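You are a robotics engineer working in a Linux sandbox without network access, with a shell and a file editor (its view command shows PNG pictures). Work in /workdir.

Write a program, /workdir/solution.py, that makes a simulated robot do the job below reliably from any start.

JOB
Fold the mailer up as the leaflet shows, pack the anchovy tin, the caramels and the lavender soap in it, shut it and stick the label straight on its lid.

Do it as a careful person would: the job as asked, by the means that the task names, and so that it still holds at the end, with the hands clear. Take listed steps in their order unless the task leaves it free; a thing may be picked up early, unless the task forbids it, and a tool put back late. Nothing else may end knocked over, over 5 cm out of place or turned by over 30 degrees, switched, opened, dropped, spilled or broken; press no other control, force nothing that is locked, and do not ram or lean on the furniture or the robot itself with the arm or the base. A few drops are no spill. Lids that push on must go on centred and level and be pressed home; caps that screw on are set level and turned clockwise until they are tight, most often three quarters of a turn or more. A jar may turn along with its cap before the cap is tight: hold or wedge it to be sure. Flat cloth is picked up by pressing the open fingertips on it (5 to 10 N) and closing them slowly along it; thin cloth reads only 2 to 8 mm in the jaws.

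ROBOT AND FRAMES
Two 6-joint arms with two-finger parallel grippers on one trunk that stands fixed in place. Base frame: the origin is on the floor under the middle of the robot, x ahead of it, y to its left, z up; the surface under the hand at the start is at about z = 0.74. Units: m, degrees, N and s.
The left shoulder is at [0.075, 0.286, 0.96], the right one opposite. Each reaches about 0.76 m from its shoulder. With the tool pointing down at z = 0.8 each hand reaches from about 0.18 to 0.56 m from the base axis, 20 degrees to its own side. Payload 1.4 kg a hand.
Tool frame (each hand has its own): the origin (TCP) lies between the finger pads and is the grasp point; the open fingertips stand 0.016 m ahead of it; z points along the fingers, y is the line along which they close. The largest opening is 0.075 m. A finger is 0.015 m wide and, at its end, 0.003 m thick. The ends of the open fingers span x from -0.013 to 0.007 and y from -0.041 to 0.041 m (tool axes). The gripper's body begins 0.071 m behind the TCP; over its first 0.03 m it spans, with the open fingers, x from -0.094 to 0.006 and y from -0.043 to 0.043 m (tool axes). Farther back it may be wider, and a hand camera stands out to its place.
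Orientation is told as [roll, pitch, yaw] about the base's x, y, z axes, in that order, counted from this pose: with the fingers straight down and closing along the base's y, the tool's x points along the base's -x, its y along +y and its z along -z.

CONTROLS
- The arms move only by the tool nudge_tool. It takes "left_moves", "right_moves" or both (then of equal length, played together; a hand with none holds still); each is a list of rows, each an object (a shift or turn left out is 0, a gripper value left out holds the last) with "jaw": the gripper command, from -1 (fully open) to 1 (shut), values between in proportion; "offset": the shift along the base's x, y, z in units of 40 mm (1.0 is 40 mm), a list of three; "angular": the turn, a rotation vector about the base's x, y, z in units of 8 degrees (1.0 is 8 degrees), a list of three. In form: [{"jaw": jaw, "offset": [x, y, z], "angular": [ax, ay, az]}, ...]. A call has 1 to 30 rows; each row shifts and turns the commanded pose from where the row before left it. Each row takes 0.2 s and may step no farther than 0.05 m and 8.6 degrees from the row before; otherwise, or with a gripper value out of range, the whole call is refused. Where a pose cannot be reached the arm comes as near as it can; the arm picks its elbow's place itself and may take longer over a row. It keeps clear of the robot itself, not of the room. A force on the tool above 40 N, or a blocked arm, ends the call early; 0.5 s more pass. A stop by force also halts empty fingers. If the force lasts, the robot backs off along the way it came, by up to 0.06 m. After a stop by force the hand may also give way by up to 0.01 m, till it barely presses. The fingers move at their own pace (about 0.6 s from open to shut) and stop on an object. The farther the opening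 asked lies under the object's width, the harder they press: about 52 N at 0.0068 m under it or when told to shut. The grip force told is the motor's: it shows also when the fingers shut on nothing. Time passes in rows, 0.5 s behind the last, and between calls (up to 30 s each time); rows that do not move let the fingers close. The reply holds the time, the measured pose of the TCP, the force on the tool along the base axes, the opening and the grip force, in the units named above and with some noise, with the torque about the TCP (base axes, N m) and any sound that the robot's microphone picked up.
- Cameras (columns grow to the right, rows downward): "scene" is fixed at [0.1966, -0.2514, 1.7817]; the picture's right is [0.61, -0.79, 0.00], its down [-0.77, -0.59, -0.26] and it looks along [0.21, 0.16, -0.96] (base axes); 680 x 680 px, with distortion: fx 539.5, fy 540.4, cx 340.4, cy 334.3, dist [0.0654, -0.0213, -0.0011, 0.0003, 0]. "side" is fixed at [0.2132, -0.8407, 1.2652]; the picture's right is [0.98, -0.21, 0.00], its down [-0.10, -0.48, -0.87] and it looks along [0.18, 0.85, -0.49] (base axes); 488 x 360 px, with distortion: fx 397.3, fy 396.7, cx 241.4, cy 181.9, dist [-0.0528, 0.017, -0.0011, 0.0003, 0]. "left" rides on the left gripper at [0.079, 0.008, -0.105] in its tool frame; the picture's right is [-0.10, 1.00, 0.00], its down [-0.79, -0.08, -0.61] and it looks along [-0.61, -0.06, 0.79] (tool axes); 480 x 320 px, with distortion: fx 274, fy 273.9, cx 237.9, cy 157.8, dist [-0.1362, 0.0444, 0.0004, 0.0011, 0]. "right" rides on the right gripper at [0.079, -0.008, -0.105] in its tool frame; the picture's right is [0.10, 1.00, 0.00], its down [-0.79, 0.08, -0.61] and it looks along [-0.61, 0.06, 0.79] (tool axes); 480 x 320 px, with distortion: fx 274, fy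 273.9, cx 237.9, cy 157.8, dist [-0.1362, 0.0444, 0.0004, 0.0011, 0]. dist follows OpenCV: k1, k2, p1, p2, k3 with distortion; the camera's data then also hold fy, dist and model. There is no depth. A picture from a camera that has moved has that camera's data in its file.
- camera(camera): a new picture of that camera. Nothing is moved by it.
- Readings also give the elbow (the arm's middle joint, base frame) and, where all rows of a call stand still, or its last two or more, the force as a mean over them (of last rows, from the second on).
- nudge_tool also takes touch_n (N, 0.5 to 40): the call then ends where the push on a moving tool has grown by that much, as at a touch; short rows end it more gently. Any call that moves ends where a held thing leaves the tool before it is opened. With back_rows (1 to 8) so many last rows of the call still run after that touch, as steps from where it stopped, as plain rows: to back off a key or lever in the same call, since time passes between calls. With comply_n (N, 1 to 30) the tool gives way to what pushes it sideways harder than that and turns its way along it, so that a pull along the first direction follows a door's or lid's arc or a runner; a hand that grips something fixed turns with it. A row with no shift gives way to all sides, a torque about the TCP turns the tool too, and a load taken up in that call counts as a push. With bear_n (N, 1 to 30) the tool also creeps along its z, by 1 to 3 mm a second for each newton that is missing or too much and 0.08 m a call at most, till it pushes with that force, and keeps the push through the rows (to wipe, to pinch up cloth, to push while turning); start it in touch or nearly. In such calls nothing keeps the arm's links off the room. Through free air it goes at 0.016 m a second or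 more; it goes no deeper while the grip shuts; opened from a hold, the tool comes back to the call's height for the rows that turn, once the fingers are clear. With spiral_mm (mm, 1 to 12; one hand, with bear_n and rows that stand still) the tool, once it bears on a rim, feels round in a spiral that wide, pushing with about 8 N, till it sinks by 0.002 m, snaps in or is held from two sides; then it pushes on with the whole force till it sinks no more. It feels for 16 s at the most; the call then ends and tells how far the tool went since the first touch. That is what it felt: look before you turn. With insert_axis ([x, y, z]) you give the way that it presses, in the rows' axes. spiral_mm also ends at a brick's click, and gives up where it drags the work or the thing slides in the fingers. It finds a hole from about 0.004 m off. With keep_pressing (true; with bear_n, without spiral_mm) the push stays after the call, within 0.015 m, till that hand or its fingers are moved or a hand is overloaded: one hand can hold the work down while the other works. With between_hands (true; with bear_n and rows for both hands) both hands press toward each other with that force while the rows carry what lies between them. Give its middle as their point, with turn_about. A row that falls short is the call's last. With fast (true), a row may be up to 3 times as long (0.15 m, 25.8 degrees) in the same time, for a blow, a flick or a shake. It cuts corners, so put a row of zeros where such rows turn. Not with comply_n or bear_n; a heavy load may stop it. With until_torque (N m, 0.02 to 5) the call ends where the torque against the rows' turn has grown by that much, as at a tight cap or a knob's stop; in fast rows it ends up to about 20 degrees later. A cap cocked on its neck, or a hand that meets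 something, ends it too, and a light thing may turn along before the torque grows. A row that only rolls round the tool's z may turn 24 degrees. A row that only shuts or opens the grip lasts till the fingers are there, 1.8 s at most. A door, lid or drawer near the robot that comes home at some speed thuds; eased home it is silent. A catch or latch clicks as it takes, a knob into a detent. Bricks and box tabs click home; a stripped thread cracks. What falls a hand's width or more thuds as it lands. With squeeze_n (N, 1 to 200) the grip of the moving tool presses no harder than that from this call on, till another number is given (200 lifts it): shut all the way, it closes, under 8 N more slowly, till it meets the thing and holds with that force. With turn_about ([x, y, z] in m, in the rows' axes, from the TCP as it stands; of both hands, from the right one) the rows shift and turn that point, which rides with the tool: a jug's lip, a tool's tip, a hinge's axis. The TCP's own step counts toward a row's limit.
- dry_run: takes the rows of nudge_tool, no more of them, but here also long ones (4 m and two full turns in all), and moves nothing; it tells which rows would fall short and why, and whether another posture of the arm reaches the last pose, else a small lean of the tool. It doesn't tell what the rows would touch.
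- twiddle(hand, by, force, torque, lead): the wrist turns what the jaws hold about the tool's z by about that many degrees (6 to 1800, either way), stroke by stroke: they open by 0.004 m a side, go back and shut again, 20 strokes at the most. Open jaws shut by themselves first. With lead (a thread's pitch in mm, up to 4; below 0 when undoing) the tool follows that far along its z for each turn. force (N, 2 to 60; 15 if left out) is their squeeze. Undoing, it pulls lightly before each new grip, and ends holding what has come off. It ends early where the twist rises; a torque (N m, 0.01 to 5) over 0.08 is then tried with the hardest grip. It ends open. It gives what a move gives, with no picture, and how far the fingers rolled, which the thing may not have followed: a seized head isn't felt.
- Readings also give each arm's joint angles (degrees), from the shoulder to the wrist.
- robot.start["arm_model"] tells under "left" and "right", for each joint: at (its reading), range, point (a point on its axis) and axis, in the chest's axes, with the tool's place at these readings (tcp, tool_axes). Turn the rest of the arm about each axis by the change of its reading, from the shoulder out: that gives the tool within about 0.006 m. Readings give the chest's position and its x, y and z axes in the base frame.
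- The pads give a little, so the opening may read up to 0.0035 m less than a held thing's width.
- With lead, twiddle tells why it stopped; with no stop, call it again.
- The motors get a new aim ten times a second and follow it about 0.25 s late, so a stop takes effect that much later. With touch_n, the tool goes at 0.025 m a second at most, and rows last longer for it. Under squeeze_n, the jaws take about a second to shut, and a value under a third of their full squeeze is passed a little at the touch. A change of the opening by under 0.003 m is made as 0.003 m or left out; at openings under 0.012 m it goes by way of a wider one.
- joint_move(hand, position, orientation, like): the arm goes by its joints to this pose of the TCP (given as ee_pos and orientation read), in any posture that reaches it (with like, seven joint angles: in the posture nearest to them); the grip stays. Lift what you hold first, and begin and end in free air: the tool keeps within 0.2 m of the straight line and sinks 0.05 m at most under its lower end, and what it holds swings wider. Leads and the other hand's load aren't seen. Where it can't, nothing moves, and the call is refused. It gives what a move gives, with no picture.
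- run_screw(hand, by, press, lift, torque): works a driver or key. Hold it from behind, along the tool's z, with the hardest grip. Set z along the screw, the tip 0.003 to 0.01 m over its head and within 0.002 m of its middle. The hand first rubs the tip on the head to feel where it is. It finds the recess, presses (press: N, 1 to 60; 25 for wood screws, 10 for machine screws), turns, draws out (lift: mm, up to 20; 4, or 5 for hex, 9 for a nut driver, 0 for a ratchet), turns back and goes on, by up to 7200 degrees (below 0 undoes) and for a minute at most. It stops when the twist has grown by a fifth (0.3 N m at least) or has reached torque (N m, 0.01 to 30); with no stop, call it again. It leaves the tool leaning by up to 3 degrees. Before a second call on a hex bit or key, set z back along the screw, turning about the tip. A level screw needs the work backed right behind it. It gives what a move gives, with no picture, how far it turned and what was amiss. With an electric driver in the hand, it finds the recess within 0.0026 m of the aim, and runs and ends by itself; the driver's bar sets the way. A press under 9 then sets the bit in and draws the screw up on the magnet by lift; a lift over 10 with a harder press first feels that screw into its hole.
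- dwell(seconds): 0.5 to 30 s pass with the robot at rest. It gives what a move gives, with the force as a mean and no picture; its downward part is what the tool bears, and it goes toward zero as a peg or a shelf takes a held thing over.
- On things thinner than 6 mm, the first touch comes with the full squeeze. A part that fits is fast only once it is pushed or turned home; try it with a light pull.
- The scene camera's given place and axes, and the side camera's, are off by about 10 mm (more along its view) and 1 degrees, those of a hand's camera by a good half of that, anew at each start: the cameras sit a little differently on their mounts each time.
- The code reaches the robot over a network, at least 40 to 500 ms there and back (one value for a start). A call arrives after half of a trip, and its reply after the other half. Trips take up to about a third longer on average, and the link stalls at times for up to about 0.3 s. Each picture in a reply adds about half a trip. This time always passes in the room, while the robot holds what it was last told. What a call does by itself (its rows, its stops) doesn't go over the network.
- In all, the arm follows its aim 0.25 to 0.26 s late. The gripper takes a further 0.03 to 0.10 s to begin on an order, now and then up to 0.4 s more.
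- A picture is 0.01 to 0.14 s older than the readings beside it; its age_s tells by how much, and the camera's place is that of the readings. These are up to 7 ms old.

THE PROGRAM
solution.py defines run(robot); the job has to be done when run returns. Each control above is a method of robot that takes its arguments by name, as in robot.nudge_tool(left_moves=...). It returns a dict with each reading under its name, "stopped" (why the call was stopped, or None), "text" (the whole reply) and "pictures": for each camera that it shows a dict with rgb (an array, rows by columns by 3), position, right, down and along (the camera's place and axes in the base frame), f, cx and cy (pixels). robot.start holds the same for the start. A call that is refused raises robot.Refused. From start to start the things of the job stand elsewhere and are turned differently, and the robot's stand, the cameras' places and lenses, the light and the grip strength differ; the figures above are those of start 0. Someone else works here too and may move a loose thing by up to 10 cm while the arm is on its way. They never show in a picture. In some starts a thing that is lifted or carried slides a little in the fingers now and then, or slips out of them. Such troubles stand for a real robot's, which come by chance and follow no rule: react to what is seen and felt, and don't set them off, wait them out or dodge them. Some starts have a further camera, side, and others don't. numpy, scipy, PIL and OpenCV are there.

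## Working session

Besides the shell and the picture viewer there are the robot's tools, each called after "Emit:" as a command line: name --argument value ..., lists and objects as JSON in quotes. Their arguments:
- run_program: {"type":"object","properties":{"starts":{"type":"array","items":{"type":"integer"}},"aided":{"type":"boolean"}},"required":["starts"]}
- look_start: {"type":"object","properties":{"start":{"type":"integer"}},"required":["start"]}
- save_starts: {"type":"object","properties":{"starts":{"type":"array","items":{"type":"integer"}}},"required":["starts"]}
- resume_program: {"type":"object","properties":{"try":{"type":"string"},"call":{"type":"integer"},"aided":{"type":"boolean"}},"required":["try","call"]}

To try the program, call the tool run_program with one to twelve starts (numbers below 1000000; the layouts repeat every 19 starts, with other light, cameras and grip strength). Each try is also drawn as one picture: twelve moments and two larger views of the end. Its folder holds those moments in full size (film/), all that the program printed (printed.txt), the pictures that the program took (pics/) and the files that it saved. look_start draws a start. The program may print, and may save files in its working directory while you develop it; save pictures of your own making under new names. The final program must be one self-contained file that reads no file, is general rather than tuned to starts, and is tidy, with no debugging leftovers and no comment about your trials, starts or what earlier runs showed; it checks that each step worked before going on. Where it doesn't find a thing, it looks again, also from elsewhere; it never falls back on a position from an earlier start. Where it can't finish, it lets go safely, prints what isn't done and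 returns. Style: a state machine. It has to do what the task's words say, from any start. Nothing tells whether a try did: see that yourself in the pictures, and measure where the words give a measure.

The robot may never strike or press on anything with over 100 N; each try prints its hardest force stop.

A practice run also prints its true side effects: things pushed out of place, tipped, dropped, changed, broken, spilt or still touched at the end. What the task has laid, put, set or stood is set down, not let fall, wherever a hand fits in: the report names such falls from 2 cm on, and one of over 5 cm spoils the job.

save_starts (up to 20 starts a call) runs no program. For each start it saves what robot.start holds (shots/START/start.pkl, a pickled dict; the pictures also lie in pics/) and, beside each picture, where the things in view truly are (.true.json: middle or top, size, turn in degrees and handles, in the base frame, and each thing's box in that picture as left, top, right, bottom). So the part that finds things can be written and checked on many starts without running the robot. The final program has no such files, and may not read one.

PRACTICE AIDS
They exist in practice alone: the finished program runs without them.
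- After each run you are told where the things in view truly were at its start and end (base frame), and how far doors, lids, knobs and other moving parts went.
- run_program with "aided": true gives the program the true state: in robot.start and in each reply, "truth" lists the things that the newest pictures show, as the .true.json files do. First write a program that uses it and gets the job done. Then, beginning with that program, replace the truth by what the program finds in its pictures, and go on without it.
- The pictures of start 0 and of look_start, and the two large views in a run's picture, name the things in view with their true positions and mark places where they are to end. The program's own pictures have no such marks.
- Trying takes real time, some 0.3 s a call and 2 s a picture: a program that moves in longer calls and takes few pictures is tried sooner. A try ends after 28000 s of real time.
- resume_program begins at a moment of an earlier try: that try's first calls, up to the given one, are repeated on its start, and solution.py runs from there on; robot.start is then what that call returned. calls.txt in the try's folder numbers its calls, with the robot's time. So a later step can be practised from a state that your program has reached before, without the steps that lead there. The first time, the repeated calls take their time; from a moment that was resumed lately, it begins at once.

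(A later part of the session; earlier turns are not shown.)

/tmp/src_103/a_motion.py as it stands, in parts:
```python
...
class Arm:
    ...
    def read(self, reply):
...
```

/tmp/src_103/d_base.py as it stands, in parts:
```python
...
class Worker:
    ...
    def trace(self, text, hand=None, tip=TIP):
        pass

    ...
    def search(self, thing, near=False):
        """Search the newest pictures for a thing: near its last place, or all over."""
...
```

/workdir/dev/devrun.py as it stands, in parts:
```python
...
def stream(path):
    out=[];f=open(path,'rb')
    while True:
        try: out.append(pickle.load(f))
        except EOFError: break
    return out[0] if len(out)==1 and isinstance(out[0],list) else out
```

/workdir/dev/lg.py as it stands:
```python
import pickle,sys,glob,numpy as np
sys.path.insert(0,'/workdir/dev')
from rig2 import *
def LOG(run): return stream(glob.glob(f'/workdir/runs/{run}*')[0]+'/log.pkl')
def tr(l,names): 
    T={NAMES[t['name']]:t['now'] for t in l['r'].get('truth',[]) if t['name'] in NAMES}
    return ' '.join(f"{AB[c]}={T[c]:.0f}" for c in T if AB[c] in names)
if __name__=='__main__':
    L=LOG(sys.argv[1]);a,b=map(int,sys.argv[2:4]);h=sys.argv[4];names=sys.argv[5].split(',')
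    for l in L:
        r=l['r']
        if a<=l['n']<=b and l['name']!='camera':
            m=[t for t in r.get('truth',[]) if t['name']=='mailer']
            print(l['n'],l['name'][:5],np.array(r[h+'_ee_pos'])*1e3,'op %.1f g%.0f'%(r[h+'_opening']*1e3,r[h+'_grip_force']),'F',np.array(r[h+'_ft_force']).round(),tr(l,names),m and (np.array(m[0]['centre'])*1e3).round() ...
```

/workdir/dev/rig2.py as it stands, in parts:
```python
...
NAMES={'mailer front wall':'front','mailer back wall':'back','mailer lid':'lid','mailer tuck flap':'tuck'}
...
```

```bash
cd /workdir; awk '/snapshot at call 862/{f=1} f' runs/103_start64/trace.txt | grep -v "locate \|swing\|SEE anch\|SEE car\|SEE lav\|SEE fee\|scan" | cut -c1-170 | head -40; cd dev; python lg.py 103_start64 822 834 right RO,RT,RI;  python lg.py 103_start64 886 900 right RO,RT,RI; echo; grep -h -A30 "== roll the left" ../runs/099_start21/trace.txt | grep "==\|rolled\|!!" | cut -c1-150
```

```text
--- snapshot at call 862
  [862] rooms [22. 22.]
  [862] == roll the right side in ('right', 8)
  [863] room l 13
  [867] SEE mailer  349 171 y6.3 err -7 -0 -0.7 RT=67(39) 0.1s
  [871] drawn l [-37.7 100.9  58.3] miss [8.7 0.1 0.7] felt [ 1.6 -1.5 -9.5]
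  [876] drawn l [ 13.1 102.4  57.5] miss [-12.1  -1.4   0.5] felt [ -1.7   0.6 -17.1]
  [877] drawn l [ 13.  102.4  54.3] miss [-12.   -1.4   2.7] felt [ -2.7   1.7 -15.3]
  [882] room l 38
  [886] search mailer 0.80
  [886] SEE mailer  349 169 y5.9 err -7 -1 -0.1 RT=67(38) 1.5s
  [891] room r 8
  [894] search mailer 0.84
  [894] SEE mailer  348 170 y5.6 err -8 -0 -0.4 RO=68(50) RT=67(38) RI=91(78) 0.9s
  [897] rolled [150, 82, 183, 46] 0.0484 r [  -7.  -167.9   62.4] miss [-1.   1.4  1.6] felt [ 0.4  1.3 -1. ]
  [898] rolled [112, 82, 141, 50] 0.0425 r [  -7.9 -126.7   66.7] miss [-0.1  0.2 -0.7] felt [-0.1  0.4 -0.5]
  [899] rolled [92, 80, 115, 54] 0.0341 r [ -6.6 -96.2  78.3] miss [ -1.4  -7.3 -11.3] felt [ 0.8  1.3 -2.4]
  [900] rolled [83, 78, 103, 56] 0.031 r [ -6.  -88.7  78.1] miss [ -2.   -4.3 -11.1] felt [ 2.3  5.8 -6.5]
  [901] rolled [81, 68, 102, 50] 0.0279 r [ -6.  -88.4  74.5] miss [ -2.   -3.1 -15.5] felt [  4.1   8.5 -12.8]
  [902] rolled [78, 58, 102, 44] 0.0279 r [ -6.6 -86.3  71.6] miss [ -1.4  -3.7 -20.6] felt [  6.5  10.8 -21.1]
  !! the right strip has caught on something ['drive', 'advance', 'working', 'roll_side', 'expect']
While working: the right strip has caught on something
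  [908] room r 113
  [911] room l 60
  [916] SEE mailer  349 170 y6.1 err -7 -0 0.1 RO=53(52) RT=59(38) RI=88(78) 0.3s
  [916] SEE mailer  349 170 y6.0 err -7 -0 0.0 RT=32(38) RI=87(78) 0.3s
--- snapshot at call 916
  [916] rooms [22. 22.]
  [916] == roll the right side in ('right', 8)
  [917] room l 13
  [921] SEE mailer  349 170 y5.9 err -7 0 -0.1 RT=33(38) 0.2s
  [925] drawn l [-38.3 102.   58.2] miss [ 9.3 -1.   0.8] felt [  1.1  -3.5 -10.9]
  [930] drawn l [ 11.5 102.4  57.5] miss [-10.5  -1.4   0.5] felt [ -2.2   0.4 -17. ]
  [931] drawn l [ 11.5 103.3  54.3] miss [-10.5  -2.3   2.7] felt [ -2.1   0.9 -16. ]
  [936] room l 38
  [940] SEE mailer  349 169 y5.7 err -8 -1 -0.3 B=86(88) LBE=82(78) RT=33(38) 0.2s
  [945] room r 8
  [948] search mailer 0.84
  [948] SEE mailer  349 169 y5.7 err -8 -1 -0.3 RO=51(51) RT=31(38) RI=85(78) 1.0s
  [950] rolled [150, 82, 183, 46] 0.049 r [  -5.9 -165.1   63.5] miss [-2.1 -1.4  0.5] felt [-0.4 -0.7  0.4]
823 nudge [373.6 -62.5 812.4] op 75.0 g0 F [-2. -2.  2.] RI=32 RT=1 RO=36 [357. 173. 741.] 
824 nudge [367.5 -26.2 794.3] op 75.0 g0 F [-4. -3.  4.] RI=32 RT=1 RO=41 [357. 173. 741.] 
825 nudge [368.2  -1.9 808.1] op 54.9 g0 F [-1. -1. -4.] RI=32 RT=1 RO=53 [357. 173. 741.] 
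826 nudge [364.4  27.1 818.2] op 54.9 g0 F [ 0. -1. -4.] RT=2 RI=32 RO=73 [357. 173. 742.] 
827 nudge [361.6  58.  819.6] op 54.9 g0 F [-4. -3.  2.] RT=4 RI=38 RO=89 [357. 173. 741.] 
828 nudge [359.5  69.3 809.9] op 45.6 g2 F [-2. -4.  6.] RT=13 RI=64 RO=90 [357. 173. 741.] 
829 nudge [352.3  70.2 791. ] op 36.3 g1 F [-1. -2.  6.] RT=12 RO=86 RI=122 [357. 173. 741.] 
830 nudge [344.1  74.8 779.9] op 31.0 g2 F [-2. -3.  5.] RO=90 RI=138 RT=10 [357. 173. 741.] 
831 nudge [342.3  80.4 778.5] op 30.7 g1 F [-4. -5.  3.] RI=140 RO=90 RT=10 [357. 173. 741.] 
832 nudge [344.   82.8 776.4] op 28.5 g3 F [-6. -7.  4.] RI=137 RO=90 RT=19 [357. 173. 741.] 
833 nudge [379.9  90.7 769.6] op 35.7 g1 F [-4. -1.  6.] RI=139 RO=90 RT=12 [360. 173. 741.] 
834 nudge [381.9  90.  767.6] op 36.3 g2 F [-4. -0. 26.] RI=136 RO=90 RT=15 [360. 173. 741.] 
887 nudge [297.8 -85.7 916.1] op 36.0 g0 F [ 1.  2. -0.] RT=38 [356. 170. 741.] 
888 nudge [297.7 -85.8 916.1] op 36.0 g0 F [2. 3. 0.] RT=38 RI=78 [356. 170. 741.] 
889 nudge [297.7 -85.8 916.2] op 36.0 g0 F [ 1.  1. -1.] RT=38 RI=78 [356. 170. 741.] 
890 nudge [297.7 -85.8 916.2] op 36.0 g0 F [ 2.  2. -0.] RT=38 RI=78 [356. 170. 741.] 
891 joint [297.3 -85.3 916.1] op 36.0 g0 F [ 1.  1. -0.] RT=38 RI=78 [356. 170. 741.] 
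892 nudge [370.  -66.6 811. ] op 75.0 g0 F [2. 1. 2.] RT=38 RO=50 RI=78 [356. 170. 741.] 
895 nudge [365.7 -66.4 809.3] op 75.0 g0 F [ 5.  0. -2.] RT=38 RO=50 RI=78 [356. 170. 741.] 
896 nudge [363.2 -30.4 794.4] op 75.0 g0 F [-5. -3.  2.] RT=38 RO=50 RI=78 [356. 170. 741.] 
897 nudge [363.4  -8.4 810.4] op 48.4 g0 F [ 0. -1. -4.] RT=38 RI=78 RO=50 [356. 170. 741.] 
898 nudge [357.9  32.5 814.2] op 42.5 g0 F [-3. -4.  3.] RT=38 RI=78 RO=50 [356. 170. 741.] 
899 nudge [356.4  62.6 825.4] op 34.1 g0 F [-5. -5.  5.] RT=38 RI=78 RO=83 [356. 170. 741.] 
900 nudge [356.1  70.1 825.4] op 31.0 g0 F [-4. -8.  6.] RT=38 RI=78 RO=90 [356. 170. 741.] 

  [816] == roll the left side in ('left', 8)
  [829] rolled [150, 76, 189, 37] 0.0546 l [ -7.3 167.5  56.8] miss [-0.7  2.  -0.3] felt [-0.2  0.5  1. ]
  [830] rolled [122, 85, 161, 46] 0.0546 l [ -7. 139.  67.] miss [-1.   2.5 -1.5] felt [ 0.2 -0.6  0. ]
  [831] rolled [92, 85, 131, 46] 0.0546 l [-10.3 108.4  65.5] miss [ 2.3  3.1 -0. ] felt [ 0.1 -0.5  0.1]
  [832] rolled [85, 76, 118, 44] 0.0455 l [-10.4  98.5  58.1] miss [2.4 3.  1.9] felt [-0.1 -1.  -4.3]
  [833] rolled [81, 66, 108, 42] 0.0362 l [-15.   92.5  43.7] miss [ 7.   2.  10.3] felt [-1.7  1.7 -3.1]
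  [834] rolled [77, 55, 103, 38] 0.0308 l [-21.2  90.1  33.9] miss [13.2 -0.1 12.6] felt [-1.8  2.7 -1.1]
  [835] rolled [74, 43, 103, 34] 0.0307 l [-23.4  86.6  28.5] miss [17.4  1.9 10. ] felt [ 0.2  2.2 -0.7]
  !! the left strip has caught on something ['drive', 'advance', 'working', 'roll_side', 'expect']
  [849] == roll the left side in ('left', 8)
  [862] rolled [150, 76, 189, 37] 0.0547 l [ -9.  166.7  57.6] miss [ 1.   2.8 -1.1] felt [-0.   0.5  0.7]
  [863] rolled [122, 85, 161, 46] 0.0547 l [ -8.8 138.1  66.4] miss [ 0.8  3.4 -0.9] felt [-0.1  0.2  0.4]
  [864] rolled [92, 85, 131, 46] 0.0547 l [-12.5 108.   65.5] miss [4.5 3.5 0. ] felt [ 0.4 -0.6 -0.3]
  [865] rolled [85, 76, 118, 44] 0.0458 l [-14.8 102.6  50.8] miss [ 6.8 -1.1  9.2] felt [-0.1 -1.4 -3.3]
  [866] rolled [81, 66, 108, 42] 0.0388 l [-15.   99.3  49.6] miss [ 7.  -4.8  4.4] felt [  4.1 -11.7 -17.9]
  [867] rolled [77, 55, 103, 38] 0.0342 l [-15.5  93.7  51.4] miss [ 7.5 -3.7 -4.9] felt [  5.5 -10.7 -19.4]
  [868] rolled [74, 43, 103, 34] 0.0333 l [-14.3  85.8  53. ] miss [  8.3   2.7 -14.5] felt [ 11.9 -12.7 -32. ]
  [869] rolled [75, 31, 103, 30] 0.0316 l [ 2.4 80.5 57. ] miss [  1.6   8.5 -26.5] felt [ 11.8  -5.  -22.3]
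  !! the left strip has caught on something ['drive', 'advance', 'working', 'roll_side', 'expect']
  [882] == roll the left side in ('left', 8)
  [895] rolled [150, 82, 183, 46] 0.0486 l [ -9.4 167.   61.5] miss [ 1.4 -0.5  2.5] felt [ 0.5 -0.4  0.1]
  [896] rolled [112, 82, 141, 50] 0.0426 l [ -8.7 126.6  65.2] miss [ 0.7 -0.1  0.8] felt [ 0.5 -0.9 -0.5]
  [897] rolled [92, 80, 115, 54] 0.0347 l [ -9.3 104.6  66.9] miss [ 1.3 -1.1  0.1] felt [ 0.9 -2.1 -0.2]
  [898] rolled [83, 78, 103, 56] 0.0288 l [-6.3 92.6 67.8] miss [-1.7  0.4 -0.8] felt [-0.  -1.1  0.2]
  [899] rolled [81, 68, 102, 50] 0.0269 l [-4.6 91.7 56.3] miss [-3.4 -0.2  2.7] felt [-1.4  0.5 -1. ]
  [900] rolled [78, 58, 102, 44] 0.0271 l [-7.7 90.2 45.7] miss [-0.3 -0.2  5.3] felt [-1.9  1.2 -2.4]
  [901] rolled [74, 43, 103, 34] 0.0302 l [-14.2  87.9  30.9] miss [8.2 0.6 7.6] felt [-0.9  1.  -1.8]
  [902] rolled [75, 31, 103, 30] 0.0272 l [-5.7 87.1 24.1] miss [9.7 1.9 6.4] felt [ 1.2  0.7 -2.5]
```

```bash
cd /workdir/dev; cat > sd2.py <<'E'
import sys,glob,re
from lg import *
rows=[]
for d in sorted(sum([glob.glob(f'/workdir/runs/{r}_start*') for r in sys.argv[1:]],[])):
    L={l['n']:l for l in stream(d+'/log.pkl')};T=open(d+'/trace.txt').read().split('\n')
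    def ang(n,h):
        o={}
        for k in range(n,max(n-8,0),-1):
            for t in L[k]['r'].get('truth',[]):
                if t['name'] in NAMES: o.setdefault(NAMES[t['name']],t['now'])
        return [o.get(h+' '+c,np.nan) for c in('top','inner')]
    cur=None
    for t in T:
        m=re.match(r'\s*\[(\d+)\] (.*)',t)
        if not m: continue
        n,x=int(m[1]),m[2]
        if x.startswith('== roll'):
            h='left' if 'left side' in x else 'right';cur={'d':d.split('/')[-1]+h[0],'a0':ang(n,h)};rows.append(cur)
        if x.startswith('rolled') and cur is not None:
            k=re.match(r'rolled \[(\d+), (\d+)',x);v=np.array(re.search(r'miss \[(.*?)\]',x)[1].split(),float);f=np.array(re.search(r'felt \[(.*?)\]',x)[1].split(),float)
            cur[k[1]+','+k[2]]=(v[1]*SIDE[h],-v[2],ang(n,h),f[1]*SIDE[h],f[2])
R=[r for r in rows if '81,66' in r and sum(r['a0'])<50]
for r in sorted(R,key=lambda r:r['81,66'][2][1]-r['81,66'][2][0]):
    print(r['d'].ljust(13),'%2.0f/%2.0f'%tuple(r['a0']),' | '.join('in%3.0f up%3.0f %2.0f/%3.0f'%(*r[k][:2],*r[k][2]) for k in('122,85','92,85','85,76','81,66','77,55') if k in r))
E
python sd2.py 098 099 103
```

```text
103_start19l  10/ 8 in  4 up  1 10/  8 | in  1 up -2 16/ 11 | in -0 up -3 43/ 17 | in  4 up-10 99/ 19 | in  3 up -6 100/ 30
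103_start45r   9/10 in  4 up  1  9/ 10 | in  3 up  0 16/ 15 | in  1 up -1 41/ 21 | in  2 up -9 98/ 22 | in  2 up-10 99/ 43
098_start1l    1/16 in  2 up -0  2/ 16 | in  0 up -1  8/ 22 | in  1 up -2 38/ 30 | in  2 up-10 98/ 28 | in  2 up-13 98/ 44
103_start23r   5/17 in  3 up  2  5/ 17 | in  2 up  1 10/ 22 | in  3 up  0 34/ 32 | in  3 up-10 98/ 31 | in  2 up-12 98/ 48
103_start39r  11/12 in  6 up  6 12/ 14 | in  3 up  5 15/ 16 | in  5 up  2 39/ 28 | in  2 up -8 95/ 30 | in  1 up-14 97/ 51
099_start36r   1/17 in  2 up  0  1/ 17 | in  0 up -1  8/ 23 | in  0 up -2 37/ 32 | in  2 up -9 94/ 30 | in  2 up-10 98/ 41
099_start19r   1/17 in  3 up  3  1/ 17 | in  1 up  0  6/ 22 | in  1 up -0 31/ 33 | in  0 up -9 94/ 31 | in  2 up -8 98/ 36
098_start1r   12/13 in  7 up  8 14/ 14 | in  6 up  6 16/ 16 | in  6 up  4 32/ 28 | in  1 up -8 89/ 30 | in  1 up -8 98/ 43
103_start42r   5/21 in  4 up  4  6/ 21 | in  2 up  0  9/ 26 | in  2 up  0 28/ 42 | in  1 up -9 90/ 40 | in  0 up-12 93/ 54
099_start30l   7/21 in  3 up  0  7/ 21 | in  2 up -2 12/ 27 | in  2 up -2 41/ 39 | in  3 up -7 85/ 37 | in  1 up-12 98/ 44
103_start48l   4/20 in  4 up  3  4/ 20 | in  2 up  2  8/ 24 | in  1 up  1 26/ 40 | in  2 up -6 84/ 38 | in  1 up-12 98/ 46
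103_start42l   9/19 in  3 up  2 10/ 20 | in  4 up -1 12/ 22 | in  2 up -1 34/ 36 | in  3 up -6 81/ 36 | in  2 up -8 98/ 40
103_start76r   3/20 in  3 up  3  3/ 20 | in  3 up  2  8/ 26 | in  2 up  1 26/ 42 | in  2 up -8 85/ 39 | in  2 up-12 97/ 47
098_start18l   5/23 in  3 up -2  5/ 24 | in -0 up -4 10/ 29 | in -2 up -2 37/ 38 | in  4 up-12 87/ 42 | in  2 up-15 98/ 49
103_start24l   3/21 in  3 up -0  4/ 22 | in  3 up -1  9/ 30 | in  2 up -2 33/ 44 | in  2 up-10 86/ 42 | in  1 up-11 98/ 47
099_start19l   4/21 in  5 up  1  4/ 21 | in  2 up -3 10/ 27 | in  1 up -2 34/ 38 | in  4 up -7 79/ 38 | in  2 up-11 98/ 44
098_start7l    5/22 in  2 up  3  7/ 24 | in  3 up  0  8/ 25 | in  2 up -0 27/ 42 | in  3 up -6 82/ 41 | in  2 up -7 95/ 41
099_start20l   5/23 in  0 up  2  7/ 25 | in  2 up  0  8/ 25 | in  1 up -1 27/ 46 | in  2 up-10 85/ 44 | in  1 up-11 94/ 49
099_start34l   3/21 in  2 up  0  3/ 22 | in -0 up -2  8/ 29 | in -1 up -3 42/ 41 | in  3 up-10 85/ 44 | in  2 up-13 98/ 50
098_start3l    4/24 in  2 up -1  5/ 24 | in  1 up -3 10/ 31 | in -1 up -2 30/ 45 | in  2 up-12 86/ 45 | in  0 up-12 98/ 48
099_start25l   5/22 in  2 up -0  6/ 22 | in  2 up  1  9/ 26 | in  2 up -1 30/ 43 | in  2 up -8 82/ 42 | in  1 up -9 93/ 50
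098_start16l   5/22 in  2 up -0  5/ 22 | in  1 up -1  9/ 27 | in  1 up -3 35/ 43 | in  3 up-12 84/ 44 | in  1 up-15 98/ 49
099_start24r   4/24 in  2 up  1  5/ 24 | in  2 up  0  7/ 28 | in  1 up -0 28/ 47 | in  0 up -9 84/ 44 | in  0 up-10 95/ 48
099_start21l   3/24 in  2 up  2  3/ 24 | in  3 up  0  7/ 30 | in  3 up -2 30/ 46 | in  2 up-10 83/ 45 | in -0 up-13 94/ 53
099_start24l  -1/19 in  4 up  0  1/ 23 | in  2 up -1  6/ 31 | in  2 up -3 35/ 48 | in  3 up-11 83/ 46 | in  0 up-14 94/ 53
099_start25r   6/22 in  3 up -1  6/ 22 | in  2 up -1  9/ 25 | in  0 up -2 30/ 41 | in  3 up -8 79/ 42 | in  2 up -8 90/ 49
098_start12l   5/23 in  2 up  1  5/ 23 | in  3 up  1  8/ 26 | in  2 up -1 27/ 46 | in  2 up -8 80/ 44 | in  1 up-13 96/ 50
103_start48r   5/24 in  2 up  0  6/ 25 | in  1 up -2  8/ 28 | in  1 up -2 33/ 45 | in  3 up -9 80/ 45 | in  0 up-11 95/ 50
103_start24r   1/25 in  4 up  0  1/ 25 | in  1 up -2  9/ 35 | in  0 up -3 42/ 45 | in  2 up -8 81/ 46 | in  0 up-12 97/ 50
103_start38l   1/24 in  2 up  3  2/ 24 | in  3 up  0  5/ 30 | in  0 up -0 22/ 47 | in  3 up-10 81/ 47 | in  2 up -9 90/ 52
103_start33l   4/25 in  3 up  2  4/ 26 | in  2 up  1  7/ 30 | in  2 up -1 32/ 50 | in  2 up-10 82/ 48 | in  1 up-13 96/ 53
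098_start3r    1/16 in  2 up  1  2/ 16 | in  0 up  0  6/ 23 | in  0 up  1 25/ 33 | in  1 up -1 67/ 34 | in  3 up  1 69/ 55
103_start56r   3/22 in  3 up  5  3/ 22 | in  2 up  1  6/ 26 | in  1 up  0 22/ 45 | in  1 up -5 77/ 44 | in -0 up-12 96/ 50
103_start19r   1/25 in  2 up  2  2/ 25 | in  2 up -2  6/ 32 | in -0 up -2 26/ 48 | in  2 up-10 81/ 48 | in -1 up-12 93/ 54
103_start76l   5/25 in  2 up  1  6/ 25 | in  2 up -2  9/ 30 | in  0 up -2 32/ 44 | in  5 up -8 77/ 45 | in  2 up-13 92/ 54
099_start27l   1/25 in  2 up  1  1/ 25 | in  2 up  0  6/ 31 | in  1 up  0 25/ 47 | in  3 up -8 78/ 46 | in  1 up-14 94/ 55
103_start23l   5/24 in  3 up  0  6/ 26 | in  4 up -2 10/ 31 | in  3 up -3 34/ 48 | in  2 up -8 77/ 46 | in  2 up-12 96/ 48
103_start45l   4/25 in  2 up  3  4/ 26 | in  2 up  1  7/ 30 | in  3 up -2 36/ 49 | in  3 up-10 79/ 48 | in  2 up -9 86/ 56
098_start16r   1/17 in  1 up  2  1/ 17 | in -0 up -1  6/ 23 | in -1 up -1 28/ 36 | in  3 up -3 67/ 38 | in  2 up -2 70/ 63
103_start56l   4/22 in  3 up  2  4/ 22 | in  4 up -0  8/ 28 | in  1 up  0 25/ 42 | in  6 up -4 70/ 41 | in  3 up -8 98/ 42
099_start20r  10/16 in  5 up  8 10/ 16 | in  5 up  5 13/ 18 | in  4 up  4 27/ 32 | in  4 up -2 66/ 38 | in  1 up-11 78/ 69
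099_start30r   4/25 in  3 up  3  4/ 25 | in  4 up  2  7/ 29 | in  1 up  1 20/ 48 | in  0 up -7 75/ 47 | in  0 up-11 93/ 49
098_start18r   1/19 in  2 up  4  1/ 19 | in  2 up  0  6/ 27 | in  1 up  1 24/ 39 | in  4 up -2 66/ 40 | in  1 up-14 85/ 65
099_start32r   1/27 in  1 up -1  1/ 27 | in  1 up -3  5/ 33 | in -0 up -2 27/ 50 | in  2 up -8 75/ 50 | in  0 up-11 94/ 50
103_start38r   3/26 in  2 up -0  3/ 26 | in  3 up  1  6/ 30 | in  2 up -1 25/ 49 | in  3 up -7 73/ 51 | in  1 up-11 87/ 58
099_start27r   1/27 in  3 up  1  1/ 27 | in  2 up  1  4/ 32 | in  1 up  0 19/ 52 | in  1 up -9 74/ 53 | in  1 up-10 83/ 62
098_start17r   3/21 in  1 up -4  3/ 21 | in -1 up -3  9/ 31 | in -3 up -1 32/ 40 | in  4 up -3 66/ 45 | in -1 up -8 79/ 61
103_start39l   7/24 in  4 up  4  8/ 24 | in  4 up  2  9/ 26 | in  4 up  2 26/ 46 | in  3 up -4 68/ 47 | in  1 up -7 95/ 45
103_start33r   4/25 in  2 up  1  5/ 26 | in  3 up  1  6/ 28 | in  2 up -1 23/ 51 | in  2 up -7 71/ 51 | in  0 up-12 88/ 56
098_start7r    3/22 in  4 up  2  3/ 22 | in  2 up -0  7/ 28 | in -1 up  0 21/ 45 | in  2 up -5 66/ 47 | in  1 up -8 72/ 73
099_start21r   1/26 in  2 up  0  1/ 26 | in  2 up -1  6/ 33 | in  0 up -0 22/ 50 | in  3 up -6 70/ 51 | in  1 up-11 88/ 56
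099_start34r   4/28 in  2 up  2  4/ 28 | in  2 up  1  6/ 32 | in  2 up -1 29/ 54 | in  1 up-10 74/ 56 | in  0 up-11 82/ 65
098_start14r  16/24 in -7 up  0  5/ -7 | in -8 up-11  3/-17 | in-12 up-23  5/-10 | in-17 up-34 14/  1 | in-28 up-37 16/  2
099_start36l   1/26 in  3 up  2  2/ 28 | in  4 up  1  5/ 32 | in  4 up -1 23/ 53 | in  5 up -9 69/ 57 | in  1 up-11 81/ 64
099_start33r   1/27 in  2 up  0  2/ 27 | in  2 up -0  4/ 30 | in  1 up -1 20/ 53 | in  2 up -6 65/ 54 | in  0 up-12 85/ 59
098_start14r  10/18 in -6 up -3  2/-11 | in-11 up -1  0/-14 | in-14 up-15  2/ -6 | in -9 up-31  9/  2 | in-18 up-33  9/  2
099_start33l   1/28 in  3 up  2  2/ 29 | in  3 up  2  5/ 34 | in  3 up -1 21/ 59 | in  2 up -8 66/ 62 | in  0 up-12 77/ 71
098_start12r   1/26 in  1 up  2  2/ 26 | in  1 up  0  7/ 38 | in  0 up  0 18/ 53 | in  4 up -5 55/ 64 | in  2 up -7 71/ 71
099_start32l   1/29 in  2 up  3  2/ 29 | in  3 up  2  4/ 33 | in  3 up  0 16/ 58 | in  2 up -6 56/ 69 | in  0 up-11 72/ 72
098_start15r   1/27 in  2 up  3  2/ 27 | in -0 up -0  7/ 39 | in -0 up  1 15/ 58 | in  2 up-10 37/ 98 | in -0 up-13 36/113
098_start6r    4/23 in  2 up  4  5/ 25 | in  1 up  3  8/ 31 | in  4 up  1 18/ 54 | in  3 up -9 20/110 | in  2 up-12 18/127
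103_start64r   1/32 in  4 up  4  2/ 32 | in  5 up  6  4/ 38 | in  6 up  2 13/ 64 | in  0 up-12 12/122 | in -0 up-18 10/138
```

```bash
cd /workdir/dev; python lg.py 103_start64 710 741 left RO | cut -c1-120; echo;  python lg.py 103_start64 759 777 left RO | cut -c1-120
```

```text
711 nudge [361.9 217.6 747.7] op 0.0 g41 F [-2.  1. 11.]  [351. 173. 741.] 
712 nudge [357.9 220.  743.5] op 0.0 g41 F [-5.  3. 24.]  [352. 172. 741.] 
713 nudge [355.3 221.  741.8] op 0.0 g41 F [-6.  2. 27.]  [352. 172. 741.] 
714 joint [355.6 220.9 741.9] op 0.0 g42 F [-6.  2. 27.]  [352. 172. 741.] 
715 nudge [355.5 220.9 741.8] op 0.0 g42 F [-7.  2. 28.] RO=0 [352. 172. 741.] 
718 nudge [355.5 220.9 741.8] op 0.0 g41 F [-7.  3. 29.] RO=0 [352. 172. 741.] 
719 nudge [355.5 220.9 741.8] op 0.0 g41 F [-6.  2. 28.] RO=0 [352. 172. 741.] 
720 nudge [355.5 220.9 741.8] op 0.0 g42 F [-6.  3. 27.] RO=0 [352. 172. 741.] 
721 nudge [355.5 220.9 741.7] op 0.0 g42 F [-6.  2. 27.] RO=0 [352. 172. 741.] 
722 nudge [355.5 221.  741.7] op 0.0 g42 F [-6.  2. 26.] RO=0 [352. 172. 741.] 
723 nudge [355.5 221.  741.7] op 0.0 g41 F [-6.  3. 29.] RO=0 [352. 172. 741.] 
724 nudge [355.5 221.  741.7] op 0.0 g42 F [-6.  3. 29.] RO=0 [352. 172. 741.] 
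725 nudge [355.5 221.  741.7] op 0.0 g41 F [-6.  3. 28.] RO=2 [352. 172. 741.] 
726 nudge [355.5 221.1 741.7] op 0.0 g42 F [-6.  2. 28.] RO=-0 [352. 172. 741.] 
727 nudge [355.5 221.  741.7] op 0.0 g41 F [-7.  2. 29.] RO=1 [352. 172. 741.] 
728 dwell [355.5 221.  741.7] op 0.0 g42 F [-7.  2. 29.] RO=7 [352. 172. 741.] 
729 nudge [355.5 221.  741.6] op 0.0 g42 F [-7.  3. 28.] RO=6 [352. 172. 741.] 
730 nudge [355.5 221.  741.7] op 0.0 g42 F [-7.  2. 28.] RO=1 [352. 172. 741.] 
734 nudge [355.5 221.  741.6] op 0.0 g41 F [-7.  3. 29.] RO=0 [352. 172. 741.] 
735 nudge [355.5 221.  741.6] op 0.0 g41 F [-6.  0. 28.] RO=2 [352. 172. 741.] 
736 nudge [355.5 221.  741.6] op 0.0 g42 F [-6.  3. 28.] RO=5 [352. 172. 741.] 
737 nudge [355.5 221.  741.6] op 0.0 g42 F [-6.  1. 29.] RO=8 [352. 172. 741.] 
738 nudge [355.5 221.  741.6] op 0.0 g42 F [-7.  2. 27.] RO=10 [352. 172. 741.] 
739 nudge [355.5 221.  741.6] op 0.0 g42 F [-6.  2. 28.] RO=7 [352. 172. 741.] 
740 nudge [363.7 218.5 747. ] op 0.0 g41 F [-2.  0.  5.] RO=14 [352. 173. 741.] ['stopped in row 4 (left hand): the forc
741 nudge [364.1 218.3 747.3] op 0.0 g41 F [-2.  1.  4.] RO=14 [353. 173. 741.] 

760 nudge [365.1 218.1 748.1] op 0.0 g42 F [-3. -0.  9.]  [355. 173. 741.] 
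761 nudge [360.9 220.4 743.6] op 0.0 g42 F [-5.  1. 24.]  [356. 173. 741.] 
762 nudge [356.5 220.9 741.7] op 0.0 g41 F [-7.  1. 30.]  [356. 173. 741.] 
763 joint [356.5 220.9 741.6] op 0.0 g42 F [-6.  2. 32.]  [356. 173. 741.] 
764 nudge [356.6 220.9 741.6] op 0.0 g42 F [-6.  1. 32.] RO=0 [356. 173. 741.] 
767 nudge [356.6 220.9 741.6] op 0.0 g41 F [-8.  1. 32.] RO=0 [356. 173. 741.] 
768 nudge [356.6 220.9 741.6] op 0.0 g41 F [-6.  2. 31.] RO=0 [356. 173. 741.] 
769 nudge [356.7 220.9 741.6] op 0.0 g42 F [-6.  1. 31.] RO=2 [356. 173. 741.] 
770 nudge [356.7 220.9 741.6] op 0.0 g42 F [-6.  1. 32.] RO=5 [356. 173. 741.] 
771 nudge [356.7 220.9 741.6] op 0.0 g42 F [-6.  2. 32.] RO=8 [356. 173. 741.] 
772 nudge [356.7 220.9 741.5] op 0.0 g41 F [-6.  1. 31.] RO=11 [356. 173. 741.] 
773 nudge [356.8 220.9 741.5] op 0.0 g41 F [-7.  2. 32.] RO=8 [356. 173. 741.] 
774 nudge [356.8 221.2 741.5] op 0.0 g41 F [-6.  1. 32.] RO=44 [356. 173. 741.] 
775 nudge [356.9 221.2 741.5] op 0.0 g42 F [-7.  2. 30.] RO=82 [356. 173. 741.] 
776 dwell [357.  221.2 741.5] op 0.0 g41 F [-6.  2. 31.] RO=81 [356. 173. 741.] 
777 nudge [357.  221.2 741.5] op 0.0 g42 F [-6.  1. 31.] RO=32 [356. 173. 741.] 
```

```bash
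cd /workdir; f(){ awk -v a=$2 -v b=$3 '{if(match($0,/\[[0-9]+\]/)){n=substr($0,RSTART+1,RLENGTH-2)+0}} n>=a&&n<=b' runs/103_start$1/trace.txt | grep -v "locate \|swing\|scan" | cut -c1-175; }; echo 42; f 42 779 866; echo; echo 39; f 39 425 450; grep -B14 -A3 "fell short" runs/103_start39/trace.txt | cut -c1-160 | head -24
```

```text
42
  [779] SEE mailer  360 121 y-0.6 err -11 -0 -0.6 RO=41(40) RT=12(5) RI=14(21) 0.3s
  [779] SEE mailer  360 121 y-0.6 err -11 0 -0.6 RT=13(5) RI=13(21) 0.3s
--- snapshot at call 779
  [779] rooms [17.4 17.4]
  [779] == roll the right side in ('right', 8)
  [780] room l 12
  [784] SEE mailer  360 121 y-0.6 err -11 -0 -0.6 RI=14(21) 0.2s
  [788] drawn l [-35.9 101.   58.7] miss [6.9 0.  0.3] felt [  1.6  -1.7 -10.1]
  [793] drawn l [  6.7 100.5  58.4] miss [-5.7  0.5 -0.4] felt [ -0.8   0.9 -17.2]
  [794] drawn l [  7.4 101.8  55.3] miss [-6.4 -0.8  1.7] felt [ -1.5   1.1 -16. ]
  [799] room l 20
  [803] SEE mailer  360 121 y-0.7 err -11 -1 -0.7 F=88(88) B=87(88) LFE=87(82) LW=1(-2) RT=13(5) RI=13(21) 0.2s
  [807] room r 1
  [810] SEE mailer  360 122 y-0.7 err -11 -0 -0.7 LFE=86(82) LBE=81(80) RT=13(5) RI=13(21) 0.2s
   [811] STOPPED stopped in row 4 (right hand): the force on the tool passed its limit at 40 N (the readings are from after the stop); the commanded pose is now the measured o
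  !! stopped in row 4 (right hand): the force on the tool passed its limit at 40 N (the readings are from after the stop); the commanded pose is now the measured one ['go', 'g
While working: stopped in row 4 (right hand): the force on the tool passed its limit at 40 N (the readings are from after the stop); the commanded pose is now the measured one
  [817] room r 80
  [820] room l 72
  [825] SEE mailer  360 122 y-0.6 err -11 -0 -0.6 L=-2 LW=-1(-2) RT=14(5) RI=14(21) 0.3s
  [825] SEE mailer  360 122 y-0.6 err -11 -0 -0.6 RFE=84(84) RT=14(5) RI=13(21) 0.3s
  [825] SEE feeder  373 -262 y5.6 err -16 2 -1.4 0.1s
  [825] SEE anchovy tin  309 550 y151.9 err -5 -3 -0.1 0.0s
  [825] SEE caramels  499 624 y8.5 err -5 -5 -0.5 0.0s
  [825] SEE lavender soap  255 -289 y40.8 err -16 4 -1.2 0.0s
--- snapshot at call 825
  [825] rooms [17.7 17.7]
  [825] == roll the right side in ('right', 8)
  [826] room l 14
  [830] SEE mailer  361 122 y-0.7 err -10 -0 -0.7 RI=13(21) 0.2s
  [834] drawn l [ 10.6 101.1  58.3] miss [-9.6 -0.1 -0.3] felt [ -1.8   1.  -16.8]
  [835] drawn l [ 10.6 102.3  54.3] miss [-9.6 -1.3  2.7] felt [ -2.6   1.3 -15.5]
  [840] room l 20
  [844] SEE mailer  361 122 y-0.4 err -11 0 -0.4 RO=38 RT=15(5) RI=13(21) 0.2s
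  [848] room r 1
   [849] STOPPED stopped in row 12 (right hand): the force on the tool passed its limit at 40 N (the readings are from after the stop); the commanded pose is now the measured 
  !! stopped in row 12 (right hand): the force on the tool passed its limit at 40 N (the readings are from after the stop); the commanded pose is now the measured one ['travel
While working: stopped in row 12 (right hand): the force on the tool passed its limit at 40 N (the readings are from after the stop); the commanded pose is now the measured on
  [855] room r 81
  [858] room l 72
  [863] SEE mailer  361 123 y-0.4 err -11 1 -0.4 RT=14(5) RI=13(21) 0.3s
  [863] SEE mailer  361 123 y-0.4 err -11 1 -0.4 RT=14(5) RI=13(21) 0.3s
  [863] SEE feeder  373 -262 y5.7 err -16 2 -1.3 0.1s
  [863] SEE anchovy tin  310 549 y151.5 err -4 -4 -0.5 0.0s
  [863] SEE caramels  499 624 y8.3 err -5 -5 -0.7 0.0s
  [863] SEE lavender soap  255 -289 y40.7 err -16 4 -1.3 0.0s
--- snapshot at call 863
  [863] rooms [18.9 18.9]
  [863] == roll the right side in ('right', 8)
  [864] room l 14

39
  [429] room l 62
  [432] room r 111
  [437] search mailer 1.05
  [437] SEE mailer  379 202 y33.1 err -13 2 0.1 F=93(42) 2.6s
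  [437] SEE mailer  379 202 y33.1 err -13 2 0.1 F=42(42) 0.3s
--- snapshot at call 437
  [437] rooms [ 22.  -54.9]
  [437] == stand the front wall up ('right', 164)
  [438] room l 18
  [442] SEE mailer  379 202 y33.0 err -13 2 0.0 0.2s
   [444] STOPPED stopped in row 3 (left hand): the force on the tool passed its limit at 43 N (the readings are from after the stop); the commanded pose is now the measured on
  !! stopped in row 3 (left hand): the force on the tool passed its limit at 43 N (the readings are from after the stop); the commanded pose is now the measured one ['press', 
While working: stopped in row 3 (left hand): the force on the tool passed its limit at 43 N (the readings are from after the stop); the commanded pose is now the measured one
  [450] room l 59
  [810] lags [-7.5 -3.1 -1.6 -0.8]
  [811] lags [-4.3 -1.4  0.3  1.3]
  [812] lags [4.7 0.1 0.7 2.1]
  [815] locate mailer 220 0.96
  [815] SEE mailer  277 161 y5.9 err -12 1 -0.1 B=82(81) 0.1s
  [821] locate mailer 345 0.93
  [821] SEE mailer  277 161 y5.9 err -12 1 -0.1 RW=0 0.2s
  [821] hold l 4 of 54 [ -7.2 147.5  16.8] room [20.7 36.8 26.3]
  [823] room l 22
  [824] hold r 4 of 54 [  -7.2 -147.5   16.8] room [35.1 35.4 17.4]
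  [826] room r 35
  [831] locate mailer 228 0.91
  [831] SEE mailer  277 161 y5.9 err -12 1 -0.1 0.2s
   [833] >> right hand out of reach, approached as far as the arm can: row 3 (row 3: the arm would meet the robot's body; short by 0.006 m and 1.0 degrees)
  !! an arm fell short of its path ['arrange', 'slide', 'take_along', 'follow', 'send']
While arranging: an arm fell short of its path
  [839] room l 68
  [842] room r 113
  [847] locate mailer 563 0.98
```

```bash
cd /workdir/dev; python - <<'E'
from lg import *
for run,ns in (('103_start64',(739,740)),('103_start42',(808,811,849)),('103_start39',(443,444)),('103_start19',(853,854)),('103_start38',(774,775))):
    L={l['n']:l for l in LOG(run)}
    for n in ns:
        r=L[n]['r'];print(run,n,L[n]['name'],'L',np.array(r.get('left_ee_pos',[0]))*1e3,r.get('left_ft_force'),'R',np.array(r.get('right_ee_pos',[0]))*1e3,r.get('right_orientation'),r.get('right_ft_force'),[x[:150] for x in r['text'].split('\n') if x.startswith(('heard','stopped','note'))])
E
cd ..; f(){ awk -v a=$2 -v b=$3 '{if(match($0,/\[[0-9]+\]/)){n=substr($0,RSTART+1,RLENGTH-2)+0}} n>=a&&n<=b' runs/103_start$1/trace.txt | grep -v "locate \|swing\|scan\|SEE" | cut -c1-175; }; f 42 863 900;  f 39 2000 2241
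```

```text
103_start64 739 nudge_tool L [355.5 221.  741.6] [-6.5, 1.6, 27.9] R [370.4 -16.7 799.4] [39.0, -13.9, -4.5] [6.1, 1.3, -2.9] []
103_start64 740 nudge_tool L [363.7 218.5 747. ] [-2.2, 0.0, 4.6] R [371.  -19.2 804. ] [32.5, -15.3, -3.3] [1.0, 1.3, 0.2] ['stopped in row 4 (left hand): the force on the tool passed its limit at 46 N (the readings are from after the stop); the commanded pose is now the mea']
103_start42 808 nudge_tool L [366.5 279.1 757.4] [-2.6, 0.3, 27.9] R [ 358.1 -112.6  817.5] [48.1, -23.5, -14.3] [0.1, 1.0, 3.6] []
103_start42 811 nudge_tool L [367.5 277.2 759.4] [-1.2, 0.8, 3.8] R [ 365.8 -107.7  812.2] [45.9, -23.6, -18.2] [-0.9, -1.2, 4.0] ['stopped in row 4 (right hand): the force on the tool passed its limit at 40 N (the readings are from after the stop); the commanded pose is now the me']
103_start42 849 nudge_tool L [364.9 276.7 759.5] [-0.7, 1.4, 3.0] R [ 352.6 -113.8  812.7] [45.5, -22.7, -12.1] [-1.0, 0.8, -1.9] ['stopped in row 12 (right hand): the force on the tool passed its limit at 40 N (the readings are from after the stop); the commanded pose is now the m']
103_start39 443 nudge_tool L [363.  292.1 760.6] [-9.8, 1.7, 34.1] R [299.4 -67.7 912.1] [9.1, -14.1, 25.0] [2.8, 3.3, 0.2] []
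103_start39 444 nudge_tool L [364.2 293.3 760.9] [-0.3, -0.7, 7.9] R [299.1 -67.4 911.9] [9.2, -14.0, 25.1] [0.4, 0.7, -0.1] ['stopped in row 3 (left hand): the force on the tool passed its limit at 43 N (the readings are from after the stop); the commanded pose is now the mea']
103_start19 853 nudge_tool L [429.8 117.7 780.6] [-7.0, 4.2, 15.5] R [393.3 -52.3 818.7] [-4.2, 45.0, -85.6] [-1.5, 0.1, 22.2] []
103_start19 854 nudge_tool L [428.3 119.9 776.4] [0.9, -0.7, 0.2] R [394.4 -50.5 823.1] [-3.8, 46.2, -85.3] [-0.3, -0.1, 0.5] ['stopped in row 2 (left hand): the force on the tool passed its limit at 40 N (the readings are from after the stop); the commanded pose is now the mea']
103_start38 774 nudge_tool L [413.2 105.6 780.4] [-5.1, 4.7, 16.3] R [382.5 -64.6 818.9] [-3.6, 45.0, -85.6] [-1.2, -2.1, 22.1] []
103_start38 775 nudge_tool L [411.6 107.5 776.3] [0.0, 0.0, 1.3] R [383.3 -63.2 822.9] [-3.4, 46.1, -85.4] [-0.2, -1.4, 1.6] ['stopped in row 2 (left hand): the force on the tool passed its limit at 40 N (the readings are from after the stop); the commanded pose is now the mea']
--- snapshot at call 863
  [863] rooms [18.9 18.9]
  [863] == roll the right side in ('right', 8)
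  [864] room l 14
  [872] drawn l [  9.4 101.5  58.1] miss [-8.4 -0.5 -0.1] felt [ -1.1   0.6 -17.3]
  [873] drawn l [  9.2 102.4  54.7] miss [-8.2 -1.4  2.3] felt [ -2.1   1.3 -15.4]
  [878] room l 20
  [886] room r 2
  [891] rolled [150, 76, 189, 37] 0.0551 r [  -6.4 -166.2   60.5] miss [-1.6 -3.3 -4. ] felt [-0.1 -0.1  0.4]
  [892] rolled [122, 85, 161, 46] 0.0551 r [  -5.8 -138.    69.9] miss [-2.2 -3.5 -4.4] felt [-0.2  0.6 -0.5]
  [893] rolled [92, 85, 131, 46] 0.0548 r [  -8.9 -109.5   66. ] miss [ 0.9 -2.  -0.5] felt [ 0.2  2.  -1.9]
  [894] rolled [85, 76, 118, 44] 0.0451 r [ -9.9 -99.6  60.4] miss [ 1.9 -1.9 -0.4] felt [ 1.2  4.3 -7.6]
  [895] rolled [81, 66, 108, 42] 0.0362 r [-13.1 -93.9  45.1] miss [ 5.1 -0.6  8.9] felt [-0.3  1.7 -7.7]
  [896] rolled [77, 55, 103, 38] 0.0308 r [-20.1 -89.9  34.5] miss [12.1 -0.1 12. ] felt [ 0.  -0.2 -5.8]
  [897] rolled [74, 43, 103, 34] 0.0305 r [-19.5 -86.2  28.4] miss [13.5 -2.3 10.1] felt [ 0.6 -1.7 -2.2]
  [898] rolled [75, 31, 103, 30] 0.0278 r [-11.4 -87.7  21.8] miss [15.4 -1.3  8.7] felt [ 1.3 -1.4  0.9]
  [900] pressed 10 0.0378 [-2.4 -1.  23.3] r [-34.6 -84.7  67.9] miss [6.6 0.7 5.1] felt [  3.1   1.  -23.7]
  [2001] room l 18
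  [2007] lags [ 0.1 -1.7]
  [2011] lags [ 0.6 -2.5]
  [2022] room l 86
  [2023] rooms [-1.1]
  [2023] == stick the label on (50, -15)
  [2026] room r 5
  !! the right hand can't reach [0.3 0.1 0.9] ['lay_label', 'go', 'go', 'follow', 'plan']
While working: the right hand can't reach [0.3 0.1 0.9]
  [2045] room r 80
  [2047] room l 86
--- snapshot at call 2052
  [2052] rooms [-186.3]
  [2052] station for 1 steps
  [2052] to [380.  60.] 0 in 6
  [2052] hold l 36 of 54 [-6.8 64.1 81.1] room [15.  43.  97.6]
  [2053] room l 18
  [2054] hold r 36 of 54 [ -6.8 -64.1  81.1] room [15.1 43.1 52.3]
  [2055] room r 18
  [2061] lags [-11.7   5.    2.7   1.9]
  [2062] lags [-5.8  1.7  3.1  0.7]
  [2063] lags [ 2.2 -2.6  3.1  0.9]
  [2067] lags [-1.  -0.6  7.2  1.3]
  [2068] lags [ 4.6 -3.6  2.1  1.3]
  [2069] lags [-11.2   2.7   2.5   1. ]
  [2073] lags [-5.6 -2.1  6.   3. ]
  [2074] lags [-4.4 -1.9  5.6  3.5]
  [2075] lags [-1.8 -1.1  6.   3. ]
  [2079] lags [-3.  -1.  -1.3 -1.6]
  [2080] lags [-0.6 -1.6  1.5 -1.3]
  [2088] hold l 36 of 54 [-6.8 64.1 81.1] room [15.  43.  44.9]
  [2090] room l 18
  [2091] hold r 36 of 54 [ -6.8 -64.1  81.1] room [15.1 43.1 52.3]
  [2093] room r 18
  [2099] lags [-4.6  1.1  4.6  1.8]
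  [2100] lags [-2.7  1.   4.9  1.5]
  [2101] lags [-3.3  0.3  4.1  1.7]
  [2105] lags [-5.8  0.8  3.8  1.6]
  [2106] lags [-4.6  0.2  3.2  1.7]
  [2107] lags [ 6.  -3.7  3.5  1.2]
  [2116] hold l 36 of 54 [-6.8 64.1 81.1] room [15.  43.  60.9]
  [2118] room l 18
  [2119] hold r 36 of 54 [ -6.8 -64.1  81.1] room [15.1 43.1 52.2]
  [2121] room r 18
  [2127] lags [-4.1  0.7  4.8  1.6]
  [2128] lags [-3.2 -0.1  5.   1.3]
  [2129] lags [-2.9  0.2  4.7  1.3]
  [2133] lags [-5.   0.4  5.3  0.9]
  [2134] lags [-3.  -0.3  5.3  1.3]
  [2135] lags [-2.8 -0.3  2.3  1.2]
  [2143] hold l 36 of 54 [-6.8 64.1 81.1] room [15. 43. 62.]
  [2145] room l 18
  [2146] hold r 36 of 54 [ -6.8 -64.1  81.1] room [15.1 43.1 52.2]
  [2148] room r 18
  [2154] lags [-3.9  1.   2.1  0.2]
  [2155] lags [-2.5  0.8  2.6  0.2]
  [2158] lags [-5.7 -0.3  2.6 -0.6]
  [2159] lags [-3.6 -0.8  3.  -0.2]
  [2160] lags [-2.9 -0.5  2.9 -0.3]
  [2168] hold l 36 of 54 [-6.8 64.1 81.1] room [15.  43.  59.6]
  [2170] room l 18
  [2171] hold r 36 of 54 [ -6.8 -64.1  81.1] room [15.1 43.1 52.2]
  [2173] room r 18
  [2179] lags [-4.1  0.7  3.2  0.7]
  [2180] lags [-3.5 -0.2  3.6  0.6]
  [2181] lags [ 4.5 -3.4  3.3  0.6]
  [2185] lags [ 0.6 -1.7  2.4 -0.2]
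  [2195] room l 86
  [2198] room r 81
  [2199] rooms [11.5]
  [2199] == stick the label on (50, -15)
  [2206] room r 16
  [2230] room r 80
  [2235] search label 0.88
  [2236] room l 86
--- snapshot at call 2241
The mailer is folded, packed, shut and labelled.
END None 2241 5071s 22:37 BW=91 FW=89 LBE=90? LFE=90? LIW=86 LLW=92 LOW=90 LWT=93 L=91 RBE=90? RFE=90? RIW=87 RLW=91 ROW=90 RWT=92 TF=88 | 394 56 741 y-6 t0
cpu 243s mem 277MB
```

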